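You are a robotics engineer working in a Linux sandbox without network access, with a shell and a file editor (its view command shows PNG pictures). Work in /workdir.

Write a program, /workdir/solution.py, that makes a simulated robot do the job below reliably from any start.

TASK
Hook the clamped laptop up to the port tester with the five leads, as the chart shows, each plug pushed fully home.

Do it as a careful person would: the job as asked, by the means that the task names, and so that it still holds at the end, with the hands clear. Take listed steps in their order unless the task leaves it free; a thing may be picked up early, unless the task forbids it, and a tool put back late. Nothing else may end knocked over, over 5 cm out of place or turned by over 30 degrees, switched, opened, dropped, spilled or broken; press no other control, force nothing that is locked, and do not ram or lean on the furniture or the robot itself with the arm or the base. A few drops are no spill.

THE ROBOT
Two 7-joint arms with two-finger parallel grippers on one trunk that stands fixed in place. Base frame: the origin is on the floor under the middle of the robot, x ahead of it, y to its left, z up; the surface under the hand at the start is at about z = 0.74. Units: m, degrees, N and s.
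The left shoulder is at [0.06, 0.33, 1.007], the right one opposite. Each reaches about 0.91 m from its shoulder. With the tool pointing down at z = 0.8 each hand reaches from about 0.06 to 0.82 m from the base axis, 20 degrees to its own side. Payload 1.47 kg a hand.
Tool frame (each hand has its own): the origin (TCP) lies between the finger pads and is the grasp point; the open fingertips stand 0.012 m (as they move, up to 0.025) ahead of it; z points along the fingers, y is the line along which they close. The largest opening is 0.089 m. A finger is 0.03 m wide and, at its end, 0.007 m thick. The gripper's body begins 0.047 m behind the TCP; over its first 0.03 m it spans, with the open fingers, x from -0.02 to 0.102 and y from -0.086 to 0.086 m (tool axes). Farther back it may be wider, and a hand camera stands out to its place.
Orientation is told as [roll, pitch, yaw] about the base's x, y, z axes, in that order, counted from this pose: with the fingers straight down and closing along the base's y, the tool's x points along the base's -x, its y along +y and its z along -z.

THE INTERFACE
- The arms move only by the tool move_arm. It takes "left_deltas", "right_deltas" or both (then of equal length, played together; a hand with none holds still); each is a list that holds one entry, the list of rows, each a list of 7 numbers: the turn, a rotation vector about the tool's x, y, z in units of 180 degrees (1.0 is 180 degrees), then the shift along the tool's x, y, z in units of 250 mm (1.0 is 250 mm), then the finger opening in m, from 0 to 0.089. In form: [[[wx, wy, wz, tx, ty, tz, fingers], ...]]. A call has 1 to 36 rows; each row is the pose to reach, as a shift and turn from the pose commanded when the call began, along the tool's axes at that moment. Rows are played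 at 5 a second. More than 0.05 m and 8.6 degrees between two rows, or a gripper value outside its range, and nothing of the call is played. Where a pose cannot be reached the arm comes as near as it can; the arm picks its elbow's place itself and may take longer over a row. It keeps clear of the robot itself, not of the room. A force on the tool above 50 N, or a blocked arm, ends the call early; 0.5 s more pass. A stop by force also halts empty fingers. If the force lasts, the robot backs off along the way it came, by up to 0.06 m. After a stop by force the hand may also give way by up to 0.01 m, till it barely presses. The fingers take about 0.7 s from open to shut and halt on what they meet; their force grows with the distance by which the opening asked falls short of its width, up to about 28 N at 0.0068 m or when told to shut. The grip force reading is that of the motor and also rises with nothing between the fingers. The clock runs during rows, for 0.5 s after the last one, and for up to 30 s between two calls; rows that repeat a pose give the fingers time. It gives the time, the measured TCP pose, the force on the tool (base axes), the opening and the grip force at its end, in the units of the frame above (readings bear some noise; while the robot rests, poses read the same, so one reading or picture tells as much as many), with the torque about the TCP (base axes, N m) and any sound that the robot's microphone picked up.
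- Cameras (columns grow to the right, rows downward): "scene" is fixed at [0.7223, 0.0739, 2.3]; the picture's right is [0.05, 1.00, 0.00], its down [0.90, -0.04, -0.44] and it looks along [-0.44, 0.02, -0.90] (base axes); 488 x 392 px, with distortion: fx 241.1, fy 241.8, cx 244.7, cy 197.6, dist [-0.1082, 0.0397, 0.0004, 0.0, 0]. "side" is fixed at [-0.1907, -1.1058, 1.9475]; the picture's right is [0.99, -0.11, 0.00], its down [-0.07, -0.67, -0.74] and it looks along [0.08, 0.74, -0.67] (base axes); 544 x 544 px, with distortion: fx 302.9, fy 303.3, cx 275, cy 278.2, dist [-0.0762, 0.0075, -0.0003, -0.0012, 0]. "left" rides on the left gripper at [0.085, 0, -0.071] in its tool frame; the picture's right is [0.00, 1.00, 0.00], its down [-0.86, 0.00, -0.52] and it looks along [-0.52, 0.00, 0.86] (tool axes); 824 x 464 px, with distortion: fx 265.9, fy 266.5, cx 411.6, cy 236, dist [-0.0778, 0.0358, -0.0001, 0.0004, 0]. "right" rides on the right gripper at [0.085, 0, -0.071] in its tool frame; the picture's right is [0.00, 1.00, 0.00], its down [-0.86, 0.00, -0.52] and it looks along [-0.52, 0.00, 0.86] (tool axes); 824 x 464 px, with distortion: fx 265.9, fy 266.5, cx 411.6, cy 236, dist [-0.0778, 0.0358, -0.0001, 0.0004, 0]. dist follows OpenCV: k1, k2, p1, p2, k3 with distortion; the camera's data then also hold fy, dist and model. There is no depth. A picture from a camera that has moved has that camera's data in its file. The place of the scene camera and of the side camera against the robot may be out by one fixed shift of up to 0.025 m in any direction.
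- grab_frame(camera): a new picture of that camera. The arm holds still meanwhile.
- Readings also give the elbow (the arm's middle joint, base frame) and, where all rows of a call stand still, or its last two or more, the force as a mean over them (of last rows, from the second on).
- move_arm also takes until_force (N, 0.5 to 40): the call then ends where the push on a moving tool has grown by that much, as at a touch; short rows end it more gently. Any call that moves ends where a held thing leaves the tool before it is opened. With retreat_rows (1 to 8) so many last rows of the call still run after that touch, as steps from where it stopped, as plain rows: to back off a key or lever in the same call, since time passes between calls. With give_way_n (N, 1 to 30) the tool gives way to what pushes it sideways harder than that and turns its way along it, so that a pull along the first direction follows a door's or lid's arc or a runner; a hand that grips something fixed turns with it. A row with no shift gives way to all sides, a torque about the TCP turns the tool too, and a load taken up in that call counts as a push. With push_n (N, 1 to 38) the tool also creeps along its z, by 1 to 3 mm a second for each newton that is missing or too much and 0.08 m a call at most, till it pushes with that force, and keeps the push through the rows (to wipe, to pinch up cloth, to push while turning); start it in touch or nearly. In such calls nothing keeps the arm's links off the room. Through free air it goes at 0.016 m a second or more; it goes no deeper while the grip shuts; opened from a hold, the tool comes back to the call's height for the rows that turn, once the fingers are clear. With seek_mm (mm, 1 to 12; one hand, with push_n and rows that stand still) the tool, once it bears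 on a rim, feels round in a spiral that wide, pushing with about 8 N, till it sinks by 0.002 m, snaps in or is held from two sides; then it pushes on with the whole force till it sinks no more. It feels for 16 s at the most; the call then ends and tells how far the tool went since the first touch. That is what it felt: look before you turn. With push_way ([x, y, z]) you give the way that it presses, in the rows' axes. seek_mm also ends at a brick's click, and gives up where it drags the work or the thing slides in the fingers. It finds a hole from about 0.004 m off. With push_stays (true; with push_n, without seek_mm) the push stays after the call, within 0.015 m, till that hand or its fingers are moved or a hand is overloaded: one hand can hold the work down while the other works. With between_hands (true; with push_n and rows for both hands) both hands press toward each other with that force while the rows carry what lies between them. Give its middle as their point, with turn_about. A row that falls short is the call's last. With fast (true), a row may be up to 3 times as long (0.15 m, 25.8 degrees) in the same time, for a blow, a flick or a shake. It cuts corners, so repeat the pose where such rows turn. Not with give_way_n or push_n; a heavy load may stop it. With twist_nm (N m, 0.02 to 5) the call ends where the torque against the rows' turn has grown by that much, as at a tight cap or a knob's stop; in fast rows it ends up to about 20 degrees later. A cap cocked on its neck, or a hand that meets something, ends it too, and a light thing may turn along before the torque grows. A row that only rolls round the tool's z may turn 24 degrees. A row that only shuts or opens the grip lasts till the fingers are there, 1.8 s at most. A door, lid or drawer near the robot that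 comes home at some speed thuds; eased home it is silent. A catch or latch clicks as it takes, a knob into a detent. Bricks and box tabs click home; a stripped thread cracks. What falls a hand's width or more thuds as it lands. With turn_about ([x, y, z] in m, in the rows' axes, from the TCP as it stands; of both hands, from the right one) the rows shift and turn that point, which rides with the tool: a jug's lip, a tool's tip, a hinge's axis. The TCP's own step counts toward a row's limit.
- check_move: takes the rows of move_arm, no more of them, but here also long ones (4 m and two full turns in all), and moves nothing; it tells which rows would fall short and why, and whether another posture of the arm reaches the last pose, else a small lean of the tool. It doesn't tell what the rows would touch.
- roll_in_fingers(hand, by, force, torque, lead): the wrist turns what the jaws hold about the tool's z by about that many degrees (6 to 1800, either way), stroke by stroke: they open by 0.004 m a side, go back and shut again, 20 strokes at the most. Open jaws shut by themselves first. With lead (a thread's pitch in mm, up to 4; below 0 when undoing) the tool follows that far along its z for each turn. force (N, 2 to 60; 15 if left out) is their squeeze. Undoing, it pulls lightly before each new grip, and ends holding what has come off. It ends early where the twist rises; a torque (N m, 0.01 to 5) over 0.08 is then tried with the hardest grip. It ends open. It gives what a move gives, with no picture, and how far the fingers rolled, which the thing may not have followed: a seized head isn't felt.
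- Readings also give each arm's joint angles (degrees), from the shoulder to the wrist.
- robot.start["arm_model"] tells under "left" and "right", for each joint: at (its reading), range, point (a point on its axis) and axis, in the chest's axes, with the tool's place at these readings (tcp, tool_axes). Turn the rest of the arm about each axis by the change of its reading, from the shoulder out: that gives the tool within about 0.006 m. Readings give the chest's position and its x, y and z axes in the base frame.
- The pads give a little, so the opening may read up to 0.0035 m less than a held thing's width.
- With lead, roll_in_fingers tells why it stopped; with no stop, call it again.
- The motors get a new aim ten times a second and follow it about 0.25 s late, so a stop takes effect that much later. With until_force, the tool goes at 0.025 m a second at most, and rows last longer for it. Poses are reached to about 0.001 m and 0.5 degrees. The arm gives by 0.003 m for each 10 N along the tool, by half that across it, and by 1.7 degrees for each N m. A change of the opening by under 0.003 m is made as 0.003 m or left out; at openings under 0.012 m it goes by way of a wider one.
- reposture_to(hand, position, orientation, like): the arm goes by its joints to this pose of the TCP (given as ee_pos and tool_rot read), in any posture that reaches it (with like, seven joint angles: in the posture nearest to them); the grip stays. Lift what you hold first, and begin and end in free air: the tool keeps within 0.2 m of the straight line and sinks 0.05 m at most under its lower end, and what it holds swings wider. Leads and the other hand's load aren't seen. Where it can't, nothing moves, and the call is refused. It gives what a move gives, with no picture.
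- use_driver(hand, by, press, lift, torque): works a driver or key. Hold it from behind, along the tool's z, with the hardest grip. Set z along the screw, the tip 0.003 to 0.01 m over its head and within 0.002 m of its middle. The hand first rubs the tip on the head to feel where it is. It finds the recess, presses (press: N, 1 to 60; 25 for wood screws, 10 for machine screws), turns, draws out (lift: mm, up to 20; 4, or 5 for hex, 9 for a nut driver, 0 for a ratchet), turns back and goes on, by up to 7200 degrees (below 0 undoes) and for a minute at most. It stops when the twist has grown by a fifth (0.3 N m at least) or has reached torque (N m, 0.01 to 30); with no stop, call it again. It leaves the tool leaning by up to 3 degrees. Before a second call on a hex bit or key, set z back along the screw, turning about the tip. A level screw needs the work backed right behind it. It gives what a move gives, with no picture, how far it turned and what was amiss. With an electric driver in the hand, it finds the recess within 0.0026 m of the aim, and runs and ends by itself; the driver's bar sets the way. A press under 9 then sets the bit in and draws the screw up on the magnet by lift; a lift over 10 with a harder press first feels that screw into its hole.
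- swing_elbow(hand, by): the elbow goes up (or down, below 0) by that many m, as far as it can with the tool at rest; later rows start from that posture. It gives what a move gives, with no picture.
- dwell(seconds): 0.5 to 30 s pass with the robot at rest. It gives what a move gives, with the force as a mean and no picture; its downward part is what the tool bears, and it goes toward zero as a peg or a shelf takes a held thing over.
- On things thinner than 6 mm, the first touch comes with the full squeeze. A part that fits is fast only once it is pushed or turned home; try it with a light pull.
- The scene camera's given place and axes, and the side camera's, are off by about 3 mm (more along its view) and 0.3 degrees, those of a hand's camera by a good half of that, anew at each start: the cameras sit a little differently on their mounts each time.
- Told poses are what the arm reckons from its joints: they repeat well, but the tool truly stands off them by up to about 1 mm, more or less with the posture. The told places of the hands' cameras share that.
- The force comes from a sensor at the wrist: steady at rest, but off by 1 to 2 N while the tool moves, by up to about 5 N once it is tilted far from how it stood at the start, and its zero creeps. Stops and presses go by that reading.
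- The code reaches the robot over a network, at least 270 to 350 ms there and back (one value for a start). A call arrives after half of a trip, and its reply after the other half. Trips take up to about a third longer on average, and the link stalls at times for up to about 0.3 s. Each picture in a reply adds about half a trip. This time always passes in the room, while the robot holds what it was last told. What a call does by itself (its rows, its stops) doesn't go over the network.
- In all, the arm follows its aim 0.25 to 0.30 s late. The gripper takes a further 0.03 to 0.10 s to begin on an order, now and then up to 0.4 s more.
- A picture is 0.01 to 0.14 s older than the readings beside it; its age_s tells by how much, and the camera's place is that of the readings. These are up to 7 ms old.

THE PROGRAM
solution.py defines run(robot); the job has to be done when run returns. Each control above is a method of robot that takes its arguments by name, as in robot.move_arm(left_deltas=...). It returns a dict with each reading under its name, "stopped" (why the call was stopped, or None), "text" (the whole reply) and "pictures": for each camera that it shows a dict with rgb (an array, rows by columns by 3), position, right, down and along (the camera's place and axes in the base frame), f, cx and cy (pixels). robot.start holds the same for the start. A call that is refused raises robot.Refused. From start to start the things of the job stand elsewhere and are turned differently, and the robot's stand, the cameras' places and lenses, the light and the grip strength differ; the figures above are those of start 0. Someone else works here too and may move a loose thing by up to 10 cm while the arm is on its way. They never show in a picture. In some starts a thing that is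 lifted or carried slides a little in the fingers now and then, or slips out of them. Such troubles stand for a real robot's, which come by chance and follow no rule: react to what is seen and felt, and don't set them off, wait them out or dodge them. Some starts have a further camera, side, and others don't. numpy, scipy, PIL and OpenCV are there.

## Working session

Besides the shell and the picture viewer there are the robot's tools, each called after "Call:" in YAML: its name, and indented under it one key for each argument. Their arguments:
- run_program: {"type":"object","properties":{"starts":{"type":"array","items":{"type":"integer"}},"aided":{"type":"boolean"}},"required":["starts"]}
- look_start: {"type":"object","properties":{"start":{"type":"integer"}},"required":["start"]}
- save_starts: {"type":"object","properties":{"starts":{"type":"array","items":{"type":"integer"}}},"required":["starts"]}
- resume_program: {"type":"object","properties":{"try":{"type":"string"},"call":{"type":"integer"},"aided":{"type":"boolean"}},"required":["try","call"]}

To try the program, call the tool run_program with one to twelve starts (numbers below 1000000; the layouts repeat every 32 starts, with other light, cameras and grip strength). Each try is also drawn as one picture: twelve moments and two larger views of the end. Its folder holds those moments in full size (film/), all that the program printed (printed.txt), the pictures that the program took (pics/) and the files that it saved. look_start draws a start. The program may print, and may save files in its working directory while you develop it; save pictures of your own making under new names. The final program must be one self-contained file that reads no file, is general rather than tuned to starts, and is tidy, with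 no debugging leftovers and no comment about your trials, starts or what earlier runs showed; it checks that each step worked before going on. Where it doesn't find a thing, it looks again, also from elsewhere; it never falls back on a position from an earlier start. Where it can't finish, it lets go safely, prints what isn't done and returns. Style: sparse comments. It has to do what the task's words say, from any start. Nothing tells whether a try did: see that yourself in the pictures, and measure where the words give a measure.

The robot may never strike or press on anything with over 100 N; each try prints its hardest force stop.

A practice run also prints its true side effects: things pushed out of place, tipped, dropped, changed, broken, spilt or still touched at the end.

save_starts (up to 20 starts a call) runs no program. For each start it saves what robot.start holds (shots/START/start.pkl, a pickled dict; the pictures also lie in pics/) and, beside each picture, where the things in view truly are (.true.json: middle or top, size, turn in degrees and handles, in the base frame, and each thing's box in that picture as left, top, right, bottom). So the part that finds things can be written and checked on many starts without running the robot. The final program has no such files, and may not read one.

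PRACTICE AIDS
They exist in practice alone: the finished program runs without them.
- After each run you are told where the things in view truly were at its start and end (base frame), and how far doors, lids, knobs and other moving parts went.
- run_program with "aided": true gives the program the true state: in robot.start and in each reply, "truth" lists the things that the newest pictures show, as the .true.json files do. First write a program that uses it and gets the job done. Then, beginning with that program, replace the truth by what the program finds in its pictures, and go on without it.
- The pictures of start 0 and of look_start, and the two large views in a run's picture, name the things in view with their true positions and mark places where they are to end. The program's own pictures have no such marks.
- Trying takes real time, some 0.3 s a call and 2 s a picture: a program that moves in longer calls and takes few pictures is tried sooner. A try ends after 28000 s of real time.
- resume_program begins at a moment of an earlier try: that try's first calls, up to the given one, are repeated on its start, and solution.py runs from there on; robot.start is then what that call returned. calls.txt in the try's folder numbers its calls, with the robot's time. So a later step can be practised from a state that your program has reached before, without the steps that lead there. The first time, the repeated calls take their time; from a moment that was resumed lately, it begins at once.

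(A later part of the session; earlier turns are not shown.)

```bash
cd /workdir && ls . dev runs && cat dev/p1.py dev/p2.py
```

```text
.:
dev
pics
runs
shots
solution.py
start0
v

dev:
base.py
cal.pkl
draw.py
ds.py
lay.py
mont.py
p1.py
p2.py
p3.py
p4.py
p5.py
t1.py
t2.py
t3.py
t4.py
vis.py
x1.py
x2.py
x3.py

runs:
002_start0
003_start0
004_start0
005_start0
006_start0
007_start0
008_start0
009_start0
010_start0
011_start0
011_start1
011_start10
011_start11
011_start2
011_start3
011_start4
011_start5
011_start6
011_start7
011_start8
011_start9
012_start4
012_start7
012_start8
012_start9
013_start3
013_start4
013_start7
013_start9
014_start0
014_start12
014_start8
from collections import namedtuple

import cv2
import numpy as np
from scipy import ndimage, optimize
from scipy.spatial.transform import Rotation

TABLE = 0.74
PORT_HEIGHT = 0.042
PORT_PITCH = 0.033
UP = np.array([0.0, 0.0, 1.0])

# Front panels in mm: label, label width, label height, port width, port height (0: round).
PANELS = {
    'laptop': dict(half=103.5, low=-10.5, high=16.5, label_at=11.5, ink=-1, ports=[
        ('DC IN', 22, 5.7, 6.5, 0), ('LAN', 17, 5.7, 13, 9), ('VIDEO', 25, 5.7, 15.2, 5.7),
        ('USB', 16.8, 5.7, 13.2, 5.7), ('PHONES', 26, 4.2, 4.5, 0), ('MIC', 14.5, 5.7, 4.5, 0)]),
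    'tester': dict(half=122, low=-14, high=27, label_at=15.8, ink=1, ports=[
        ('12 V', 17.3, 6, 6.5, 0), ('19 V', 17, 6, 6.5, 0), ('LAN', 17.2, 6, 13, 9), ('VIDEO', 25.3, 6, 15.2, 5.7),
        ('USB A', 25.3, 6, 13.2, 5.7), ('USB B', 25.5, 6, 13.2, 5.7), ('LINE IN', 26, 5.4, 4.5, 0)]),
}


def heading(yaw):
    a = np.radians(yaw)
    return np.array([np.cos(a), np.sin(a), 0.0]), np.array([-np.sin(a), np.cos(a), 0.0])


class View:
    """A picture with its camera model."""

    def __init__(self, pic, shift=(0, 0, 0)):
        self.rgb = np.asarray(pic['rgb'], np.float32)
        u, _, vt = np.linalg.svd(np.array([pic['right'], pic['down'], pic['along']], float))
        self.axes = u @ vt
        self.origin = np.array(pic['position'], float) + np.asarray(shift) @ self.axes
        self.focal = np.array([pic['f'], pic.get('fy', pic['f'])])
        self.centre = np.array([pic['cx'], pic['cy']])
        self.dist = np.array(pic.get('dist', [0] * 5), float)

    def project(self, points):
        q = (np.asarray(points, float) - self.origin) @ self.axes.T
        x, y = (q[..., i] / np.maximum(q[..., 2], 1e-4) for i in (0, 1))
        k1, k2, p1, p2, k3 = self.dist
        r = np.minimum(x * x + y * y, 5.0)
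        s = 1 + r * (k1 + r * (k2 + r * k3))
        xy = [x * s + 2 * p1 * x * y + p2 * (r + 2 * x * x), y * s + p1 * (r + 2 * y * y) + 2 * p2 * x * y]
        return np.stack(xy, -1) * self.focal + self.centre

    def sample(self, points, image=None):
        uv = np.clip(self.project(points), -9999, 9999).astype(np.float32)
        image = self.rgb if image is None else image
        return cv2.remap(image, uv[..., 0], uv[..., 1], cv2.INTER_LINEAR, borderMode=cv2.BORDER_REPLICATE)


def panel_layers(name, res):
    """Drawings of a panel's labels, port rims and port holes, and their pixels' places (m)."""
    panel, k = PANELS[name], 10
    half = panel['half'] - 4
    size = (int((panel['high'] - panel['low']) * k), int(2 * half * k))
    layers = np.zeros((3,) + size, np.uint8)
    for i, (text, tw, th, pw, ph) in enumerate(panel['ports']):
        cx = int((half + (i - (len(panel['ports']) - 1) / 2) * PORT_PITCH * 1000) * k)
        cy = int(panel['high'] * k)
        word = np.zeros((200, 900), np.uint8)
        cv2.putText(word, text, (20, 140), cv2.FONT_HERSHEY_SIMPLEX, 4, 255, 16)
        x, y, w, h = cv2.boundingRect(word)
        word = cv2.resize(word[y:y + h, x:x + w], (int(tw * k), int(th * k)), interpolation=cv2.INTER_AREA)
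        y, x = cy - int((panel['label_at'] + th / 2) * k), cx - word.shape[1] // 2
        layers[0, y:y + word.shape[0], x:x + word.shape[1]] = word
        for layer, grow in ((1, 0.7), (2, 0)):
            a, b = int((pw / 2 + grow) * k), int((ph / 2 + grow) * k)
            if ph:
                layers[layer, cy - b:cy + b, cx - a:cx + a] = 255
            else:
                cv2.circle(layers[layer], (cx, cy), a, 255, -1)
    layers[1] -= layers[2]
    h, w = (round(s / k / 1000 / res) for s in size)
    across = (half - (np.arange(w) + 0.5) * size[1] / k / w) / 1000
    up = (panel['high'] - (np.arange(h) + 0.5) * size[0] / k / h) / 1000
    return [cv2.resize(l.astype(np.float32) / 255, (w, h), interpolation=cv2.INTER_AREA) for l in layers], across, up


def panel_grid(pose, across, up):
    return pose[:3] + across[None, :, None] * heading(pose[3])[1] + up[:, None, None] * UP


def band(image, fine, coarse):
    return cv2.GaussianBlur(image, (0, 0), fine) - cv2.GaussianBlur(image, (0, 0), coarse)


def search_panel(view, name):
    """Match score and rough pose [x, y, z, yaw] of the middle of a panel's row of ports."""
    res = 0.0015
    (words, rims, holes), across, up = panel_layers(name, res)
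    drawing = PANELS[name]['ink'] * words + 0.2 * rims - (0.1 if PANELS[name]['ink'] > 0 else 1) * holes
    pattern = band(cv2.GaussianBlur(drawing, (0, 0), 0.8), 1, 5)
    grey = np.sqrt(view.rgb.mean(2))
    wide = np.arange(0.6, -0.6, across[1] - across[0])
    best = (-1, None)
    for yaw in (0, -5, 5, -10, 10):
        for x in np.arange(0.5, 0.92, 0.003):
            pose = np.array([x, 0, TABLE + PORT_HEIGHT, yaw])
            strip = band(view.sample(panel_grid(pose, wide, up), grey), 1, 5)
            scores = cv2.matchTemplate(strip, pattern, cv2.TM_CCOEFF_NORMED)[0]
            i = int(scores.argmax())
            if scores[i] > best[0]:
                pose[:3] += (wide[i] - across[0]) * heading(yaw)[1]
                best = (float(scores[i]), pose)
    return best


def fit_panel(view, name, pose):
    """Refines a panel's pose from a near view; gives the explained share of the picture and the pose."""
    layers, across, up = panel_layers(name, 0.0005)
    grey = view.rgb.mean(2)
    slot = np.round(across / PORT_PITCH + (len(PANELS[name]['ports']) - 1) / 2)
    scale = np.array([0.001, 0.001, 0.001, 0.3])
    for fine in (6, 3, 1.5):
        basis = [band(cv2.GaussianBlur(l * (slot == i), (0, 0), 1), fine, 4 * fine)[::2, ::2].ravel()
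                 for l in layers for i in range(len(PANELS[name]['ports']))]
        q = np.linalg.qr(np.array(basis).T)[0]

        def rest(step):
            seen = band(view.sample(panel_grid(pose + step * scale, across, up), grey), fine, 4 * fine)
            seen = seen[::2, ::2].ravel().astype(float)
            seen /= np.linalg.norm(seen) + 1e-9
            return seen - q @ (q.T @ seen)

        for _ in range(6):
            slope = np.stack([(rest(e) - rest(-e)) / 0.6 for e in 0.3 * np.eye(4)], 1)
            step = -np.linalg.lstsq(slope, rest(np.zeros(4)), rcond=None)[0]
            pose = pose + np.clip(step, -3, 3) * scale
    return 1 - float(np.sum(rest(np.zeros(4)) ** 2)), pose


HANDS = ('left', 'right')
SIDE = {'left': 1, 'right': -1}
WIDE = 0.089
FINGER = 0.0258
CAMERA = np.array([0.085, 0.0, -0.071])


def attitude(yaw=0.0, pitch=0.0, roll=0.0):
    return Rotation.from_euler('xyz', [roll, pitch, yaw], degrees=True).as_matrix() @ np.diag([-1.0, 1.0, -1.0])


class Arms:
    """Straight moves of one or both hands, told in the base frame."""

    def __init__(self, robot):
        self.robot = robot
        self.reading = robot.start
        self.opening = dict.fromkeys(HANDS, WIDE)
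        self.sounds = ''

    def pose(self, hand):
        return np.array(self.reading[hand + '_ee_pos'], float), attitude(*self.reading[hand + '_tool_rot'][::-1])

    def change(self, hand, place, turn=None):
        here, facing = self.pose(hand)
        spin = np.zeros(3) if turn is None else Rotation.from_matrix(facing.T @ turn).as_rotvec(degrees=True)
        return np.r_[spin / 180, (place - here) @ facing / 0.25]

    def row(self, hand, change):
        return [*map(float, change), self.opening[hand]]

    def reaches(self, hand, poses):
        rows = [self.row(hand, self.change(hand, *pose)) for pose in poses]
        return 'fall short' not in self.robot.check_move(**{hand + '_deltas': [rows]})['text']

    def move(self, goals, step=0.045, settle=0, **options):
        """Tells whether the hands got there."""
        while True:
            changes = {hand: self.change(hand, *goal) for hand, goal in goals.items()}
            count = int(max(max(np.linalg.norm(c[:3]) * 180 / 7, np.linalg.norm(c[3:]) * 0.25 / step) for c in changes.values())) + 1
            parts = np.minimum(np.arange(1, count + settle + 1) / count, 1)[:36]
            self.reading = self.robot.move_arm(**{hand + '_deltas': [[self.row(hand, c * part) for part in parts]]
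                                                  for hand, c in changes.items()}, **options)
            self.sounds += str(self.reading.get('heard') or '')
            if parts[-1] == 1 or self.reading['stopped'] or 'out of reach' in self.reading['text']:
                break
        rest = [self.change(hand, *goal) for hand, goal in goals.items()]
        return all(np.linalg.norm(c[:3]) * 180 < 3 and np.linalg.norm(c[3:]) * 0.25 < 0.003 for c in rest)

    def shift(self, hand, by, **options):
        return self.move({hand: (self.pose(hand)[0] + by,)}, **options)

    def grip(self, hand, opening):
        self.opening[hand] = opening
        self.shift(hand, 0)
        return self.reading[hand + '_opening']
```

```bash
cd /workdir && cat dev/p3.py dev/p4.py dev/p5.py
```

```text
def finger_edges():
    """Points on the outline of the open fingers, and the way out of it at each (tool frame)."""
    points, ways = [], []
    for side in (1, -1):
        for a, b, way in (((-15, 44.5, -16), (-15, 44.5, 7), (-2, 0, 0)), ((-10, 44.5, 11.8), (10, 44.5, 11.8), (0, 0, 2)),
                          ((15, 51.7, -4), (15, 51.7, 8), (0, 1, 0)), ((15, 47, 11.2), (15, 50.5, 11.2), (0, 0, 1))):
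            points += list(np.linspace(a, b, 16) * [1, side, 1])
            ways += [np.multiply(way, [1, side, 1])] * 16
    return np.array(points) / 1000, np.array(ways) / 1000


def mounting_shift(pic):
    """How far a hand camera truly sits from its told place (camera axes), by the open fingers in its picture."""
    view = View(pic)
    tilt = np.array([[0, 1, 0], [-0.856, 0, -0.517], [-0.517, 0, 0.856]])
    points, ways = finger_edges()
    points, ways = view.origin + (points - CAMERA) @ tilt.T @ view.axes, ways @ tilt.T @ view.axes
    grey = np.clip(view.rgb.mean(2), 0, np.median(view.rgb))

    def contrast(shifts, reach):
        places = points - (shifts @ view.axes)[:, None]
        return (view.sample(places + reach * ways, grey) - view.sample(places - reach * ways, grey)).mean(1)

    shift = np.zeros(3)
    cube = np.mgrid[-5:6, -5:6, -5:6].reshape(3, -1).T
    for step, reach in ((0.0012, 0.9), (0.0003, 0.5), (0.0001, 0.4)):
        tries = shift + step * cube
        scores = contrast(tries, reach)
        shift = tries[scores.argmax()]
    return float(scores.max() / np.median(view.rgb)), shift


# The chart: each lead's two ports, with its plug's measures (m) and its tint against the bench.
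Lead = namedtuple('Lead', 'ports width height tip tint')
LEADS = {
    'power': Lead(('DC IN', '19 V'), 0.012, 0.012, 0.010, (1.55, 1.33, 0.52)),
    'network': Lead(('LAN', 'LAN'), 0.016, 0.014, 0.013, (0.53, 0.82, 1.35)),
    'video': Lead(('VIDEO', 'VIDEO'), 0.021, 0.012, 0.009, (0.55, 0.55, 0.55)),
    'data': Lead(('USB', 'USB B'), 0.017, 0.011, 0.009, (1.38, 1.38, 1.38)),
    'sound': Lead(('PHONES', 'LINE IN'), 0.011, 0.011, 0.014, (0.65, 1.13, 0.69)),
}
BODY = 0.028
BOOT = 0.010
CORD_STEP = 0.004

# A plug's place is the middle of its body; its cord is traced from the boot on.
Plug = namedtuple('Plug', 'place yaw cord score')


def way(yaw):
    return np.stack([np.cos(np.radians(yaw)), np.sin(np.radians(yaw))], -1)


def disc(diameter):
    return cv2.getStructuringElement(cv2.MORPH_ELLIPSE, (int(diameter) | 1,) * 2)


class Map:
    """The bench from above: for each lead, how much of each cell has its colour."""

    def __init__(self, views, low, high, res, hidden):
        self.low, self.res, self.eyes = np.asarray(low, float), res, [v.origin for v in views]
        self.grid = np.stack(np.meshgrid(*(np.arange(a, b, res) for a, b in zip(low, high)), indexing='ij'), -1)
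        points = np.dstack([self.grid, np.full(self.grid.shape[:2], TABLE + 0.003)])
        ratio, clutter, total = 0, 0, 1e-30
        for view in views:
            uv = view.project(points)
            aside, down = np.moveaxis((uv - view.centre) / view.focal, -1, 0)
            fingers = (down > 0.45) | ((down > 0.13) & (np.abs(aside) > 0.32) & (np.abs(aside) < 0.38 + down))
            seen = (uv > 1).all(2) & (uv < np.subtract(view.rgb.shape[1::-1], 2)).all(2) & ~fingers
            weight = seen * np.exp(-np.sum((self.grid - view.origin[:2]) ** 2, 2) / 0.008)
            part, strange = self.against_bench(view.sample(points) + 2, seen & ~hidden(self.grid))
            ratio, clutter, total = ratio + weight[..., None] * part, clutter + weight * strange, total + weight
        self.seen = total > 2e-30
        self.clutter = (clutter / total > 0.5) | hidden(self.grid)
        logs = np.log(np.where((self.seen & ~self.clutter)[..., None], ratio / total[..., None], 1))
        light = logs.mean(2)
        colour = logs - light[..., None]
        strength = np.linalg.norm(colour, axis=2) + 1e-6
        self.share = {}
        for name, lead in LEADS.items():
            tint = np.log(lead.tint)
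            hue = tint - tint.mean()
            if hue.std() > 0.01:
                along = colour @ hue / np.linalg.norm(hue)
                share = along / np.linalg.norm(hue) * np.clip((along / strength - 0.7) / 0.15, 0, 1)
            else:
                share = (np.exp(light) - 1) / (lead.tint[0] - 1) * np.clip((0.22 - strength) / 0.1, 0, 1)
            self.share[name] = np.clip(share, 0, 1).astype(np.float32)

    def against_bench(self, top, usable):
        """Each cell's colour as a multiple of the bare bench's there, and where bulky things lie."""
        logs = np.log(cv2.GaussianBlur(top, (0, 0), 0.001 / self.res) / np.median(top[usable], 0))
        strange = ((logs.std(2) > 0.11) | (logs.mean(2) < -0.75)) & usable
        core = cv2.morphologyEx(strange.astype(np.uint8), cv2.MORPH_OPEN, disc(0.034 / self.res))
        thick = cv2.morphologyEx(strange.astype(np.uint8), cv2.MORPH_OPEN, disc(0.009 / self.res))
        strange = cv2.dilate(ndimage.binary_dilation(core, iterations=int(0.03 / self.res), mask=thick > 0).astype(np.uint8),
                             disc(0.006 / self.res)) > 0
        near = ndimage.distance_transform_edt(~usable | strange, return_distances=False, return_indices=True)
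        rough = cv2.medianBlur(np.clip(top[tuple(near)], 1, 255).astype(np.uint8), int(0.06 / self.res) | 1)
        marked = (np.abs(cv2.GaussianBlur(top, (0, 0), 0.001 / self.res) / rough - 1).max(2) > 0.15).astype(np.uint8)
        bare = (usable & ~strange & (cv2.dilate(marked, disc(0.005 / self.res)) == 0)).astype(np.float32)[..., None] + 1e-3
        sigma = 0.006 / self.res
        bench = (cv2.GaussianBlur(np.where(bare > 0.5, top, rough) * bare, (0, 0), sigma) /
                 cv2.GaussianBlur(bare, (0, 0), sigma)[..., None])
        return top / bench, strange

    def at(self, image, places):
        cells = (np.asarray(places) - self.low) / self.res
        return ndimage.map_coordinates(image, np.moveaxis(cells, -1, 0), order=1)

    def trace(self, name, start, yaw, steps=58):
        """Follows a cord from a plug's boot, across the cords that cover it."""
        turns = np.array([-27, -18, -9, 0, 9, 18, 27])
        paths, yaws, sums = np.array([[start]]), np.array([yaw + 180.0]), np.zeros((1, 1))
        for _ in range(steps):
            ahead = yaws[:, None] + turns
            points = paths[:, -1:] + CORD_STEP * way(ahead)
            totals = sums[:, -1:] + np.minimum(self.at(self.share[name], points), 0.8) - 0.25 - (turns / 45) ** 2
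            i, j = np.unravel_index(np.argsort(-totals.ravel())[:150], totals.shape)
            paths = np.concatenate([paths[i], points[i, j][:, None]], 1)
            yaws, sums = ahead[i, j], np.c_[sums[i], totals[i, j]]
        lost = np.maximum.accumulate(sums[0]) - sums[0] > 2.5
        return paths[0, :sums[0, :lost.argmax() if lost.any() else None].argmax() + 1]

    def outline(self, name, place, yaw, eye):
        """Points just inside and just outside a plug's outline, as it is seen from the eye."""
        lead = LEADS[name]
        ahead, left = way(yaw), way(yaw + 90)
        rims = []
        for a, b, out in (((-0.4, 0.5), (0.4, 0.5), left), ((-0.4, -0.5), (0.4, -0.5), -left),
                          ((0.5, -0.4), (0.5, 0.4), ahead), ((-0.5, 0.45), (-0.5, 0.32), -ahead), ((-0.5, -0.45), (-0.5, -0.32), -ahead)):
            rim = place + np.linspace(a, b, 8 if a[0] == -0.5 else 16) * [BODY, lead.width] @ np.array([ahead, left])
            z = lead.height - 0.0005 if (place - eye[:2]) @ out > 0 else 0.0005
            rims.append((eye[:2] + (rim - eye[:2]) * (eye[2] - TABLE - 0.003) / (eye[2] - TABLE - z), out))
        for side in (left, -left):
            rims.append((place - np.linspace(0.018, 0.032, 8)[:, None] * ahead + np.linspace(0.0035, 0.002, 8)[:, None] * side, side))
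        return [np.concatenate([rim + reach * out for rim, out in rims]) for reach in (-0.0013, 0.0013)]

    def refine(self, name, place, yaw):
        eye = min(self.eyes, key=lambda e: np.linalg.norm(e[:2] - place))
        share = cv2.GaussianBlur(self.share[name], (0, 0), 0.0007 / self.res)

        def misfit(step):
            inner, outer = self.outline(name, place + step[:2] / 1000, yaw + 3 * step[2], eye)
            return np.mean(self.at(share, outer) - self.at(share, inner))

        best = optimize.minimize(misfit, np.zeros(3), method='Nelder-Mead',
                                 options=dict(initial_simplex=np.r_[-np.ones((1, 3)), 2 * np.eye(3) - 0.5], xatol=0.05))
        return place + best.x[:2] / 1000, (yaw + 3 * best.x[2] + 180) % 360 - 180, -best.fun

    def plugs(self, name, shortest=0.04):
        """The plugs of a lead that lie on the bench, the surest first."""
        lead, shrink = LEADS[name], max(1, round(0.0015 / self.res))
        share = cv2.GaussianBlur(self.share[name], (0, 0), 0.4 * shrink)[::shrink, ::shrink]
        reach = int(0.042 / self.res / shrink)
        cells = np.moveaxis(np.mgrid[-reach:reach + 1, -reach:reach + 1], 0, -1) * self.res * shrink
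        scores, yaws = [], np.arange(-180, 180, 10)
        for yaw in yaws:
            along, across = cells @ way(yaw) - 0.001, np.abs(cells @ way(yaw + 90))
            body = (np.abs(along) < BODY / 2) & (across < lead.width / 2)
            stub = (along < -BODY / 2) & (along > -0.036) & (across < 0.002)
            rim = (np.abs(along) < BODY / 2 + 0.008) & (across < lead.width / 2 + 0.009) & (across > lead.width / 2 + 0.003)
            rim |= (along < -0.02) & (along > -0.03) & (across > 0.006) & (across < 0.012)
            nose = (along > BODY / 2 + 0.011) & (along < BODY / 2 + 0.02) & (across < 0.005)
            kernel = 0.75 * body / body.sum() + 0.25 * stub / stub.sum() - 0.8 * rim / rim.sum() - 0.3 * nose / nose.sum()
            scores.append(cv2.filter2D(share, -1, kernel, borderType=cv2.BORDER_CONSTANT))
        best, turn = np.max(scores, 0), np.argmax(scores, 0)
        found = []
        while best.max() > 0.58 and len(found) < 2:
            i, j = np.unravel_index(best.argmax(), best.shape)
            score = float(best[i, j])
            place, yaw, fit = self.refine(name, self.grid[i * shrink, j * shrink], yaws[turn[i, j]])
            cord = self.trace(name, place - (BODY / 2 + BOOT) * way(yaw), yaw)
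            offsets = self.grid[::shrink, ::shrink] - place
            best[(np.abs(offsets @ way(yaw)) < 0.03) & (np.abs(offsets @ way(yaw + 90)) < lead.width * 0.8)] = 0
            best[i, j] = 0
            if len(cord) * CORD_STEP >= shortest:
                found.append(Plug(place, yaw, cord, (score, fit)))
        return found


DEVICE = {'left': 'laptop', 'right': 'tester'}
WORK_DEPTH = 0.348


class Job:
    def __init__(self, robot):
        self.robot, self.arms = robot, Arms(robot)
        self.shift = {hand: np.zeros(3) for hand in HANDS}
        self.panel = {}

    def picture(self, hand):
        return self.robot.grab_frame(camera=hand)['pictures'][hand]

    def view(self, hand):
        return View(self.picture(hand), self.shift[hand])

    def above(self, hand, depth, height, pitch):
        """The pose that holds a hand's camera over its half of the bench."""
        turn = attitude(0, pitch)
        return np.array([self.face - depth, self.middle + 0.17 * SIDE[hand], TABLE + height]) - turn @ CAMERA, turn

    def aside(self, hand):
        return np.array([0.42, 0.42 * SIDE[hand], 1.05]), attitude()

    @property
    def face(self):
        return np.mean([pose[0] for pose in self.panel.values()])

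    @property
    def middle(self):
        return np.mean([pose[1] for pose in self.panel.values()])

    def find_panels(self):
        for hand in HANDS:
            self.panel[hand] = search_panel(View(self.robot.start['pictures'][hand]), DEVICE[hand])[1]
        self.arms.move({hand: self.above(hand, 0.33, 0.2, 10) for hand in HANDS})
        for hand in HANDS:
            score, self.shift[hand] = mounting_shift(self.picture(hand))
            print(hand, 'shift', score, self.shift[hand])
        self.arms.move({hand: (np.array([pose[0] - 0.022, pose[1], TABLE + 0.11]), attitude(0, -15))
                        for hand, pose in self.panel.items()}, settle=2)
        for hand in HANDS:
            score, self.panel[hand] = fit_panel(self.view(hand), DEVICE[hand], self.panel[hand])
            print(hand, 'panel', score, self.panel[hand])

    def hidden(self, grid):
        """Where the devices stand, and what lies beyond the bench's front edge."""
        mask = grid[..., 0] < self.face - WORK_DEPTH
        for hand, pose in self.panel.items():
            mask |= (grid[..., 0] > pose[0] - 0.003) & (np.abs(grid[..., 1] - pose[1]) < PANELS[DEVICE[hand]]['half'] / 1000 + 0.03)
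        return mask

    def survey(self):
        self.arms.move({hand: self.above(hand, 0.222, 0.405, 8) for hand in HANDS}, settle=1)
        centre = np.array([self.face, self.middle])
        self.map = Map([self.view(hand) for hand in HANDS], centre + [-0.35, -0.52], centre + [0.02, 0.44], 0.001, self.hidden)
        self.plugs = {name: sorted(self.map.plugs(name), key=lambda p: -p.place[1]) for name in LEADS}
```

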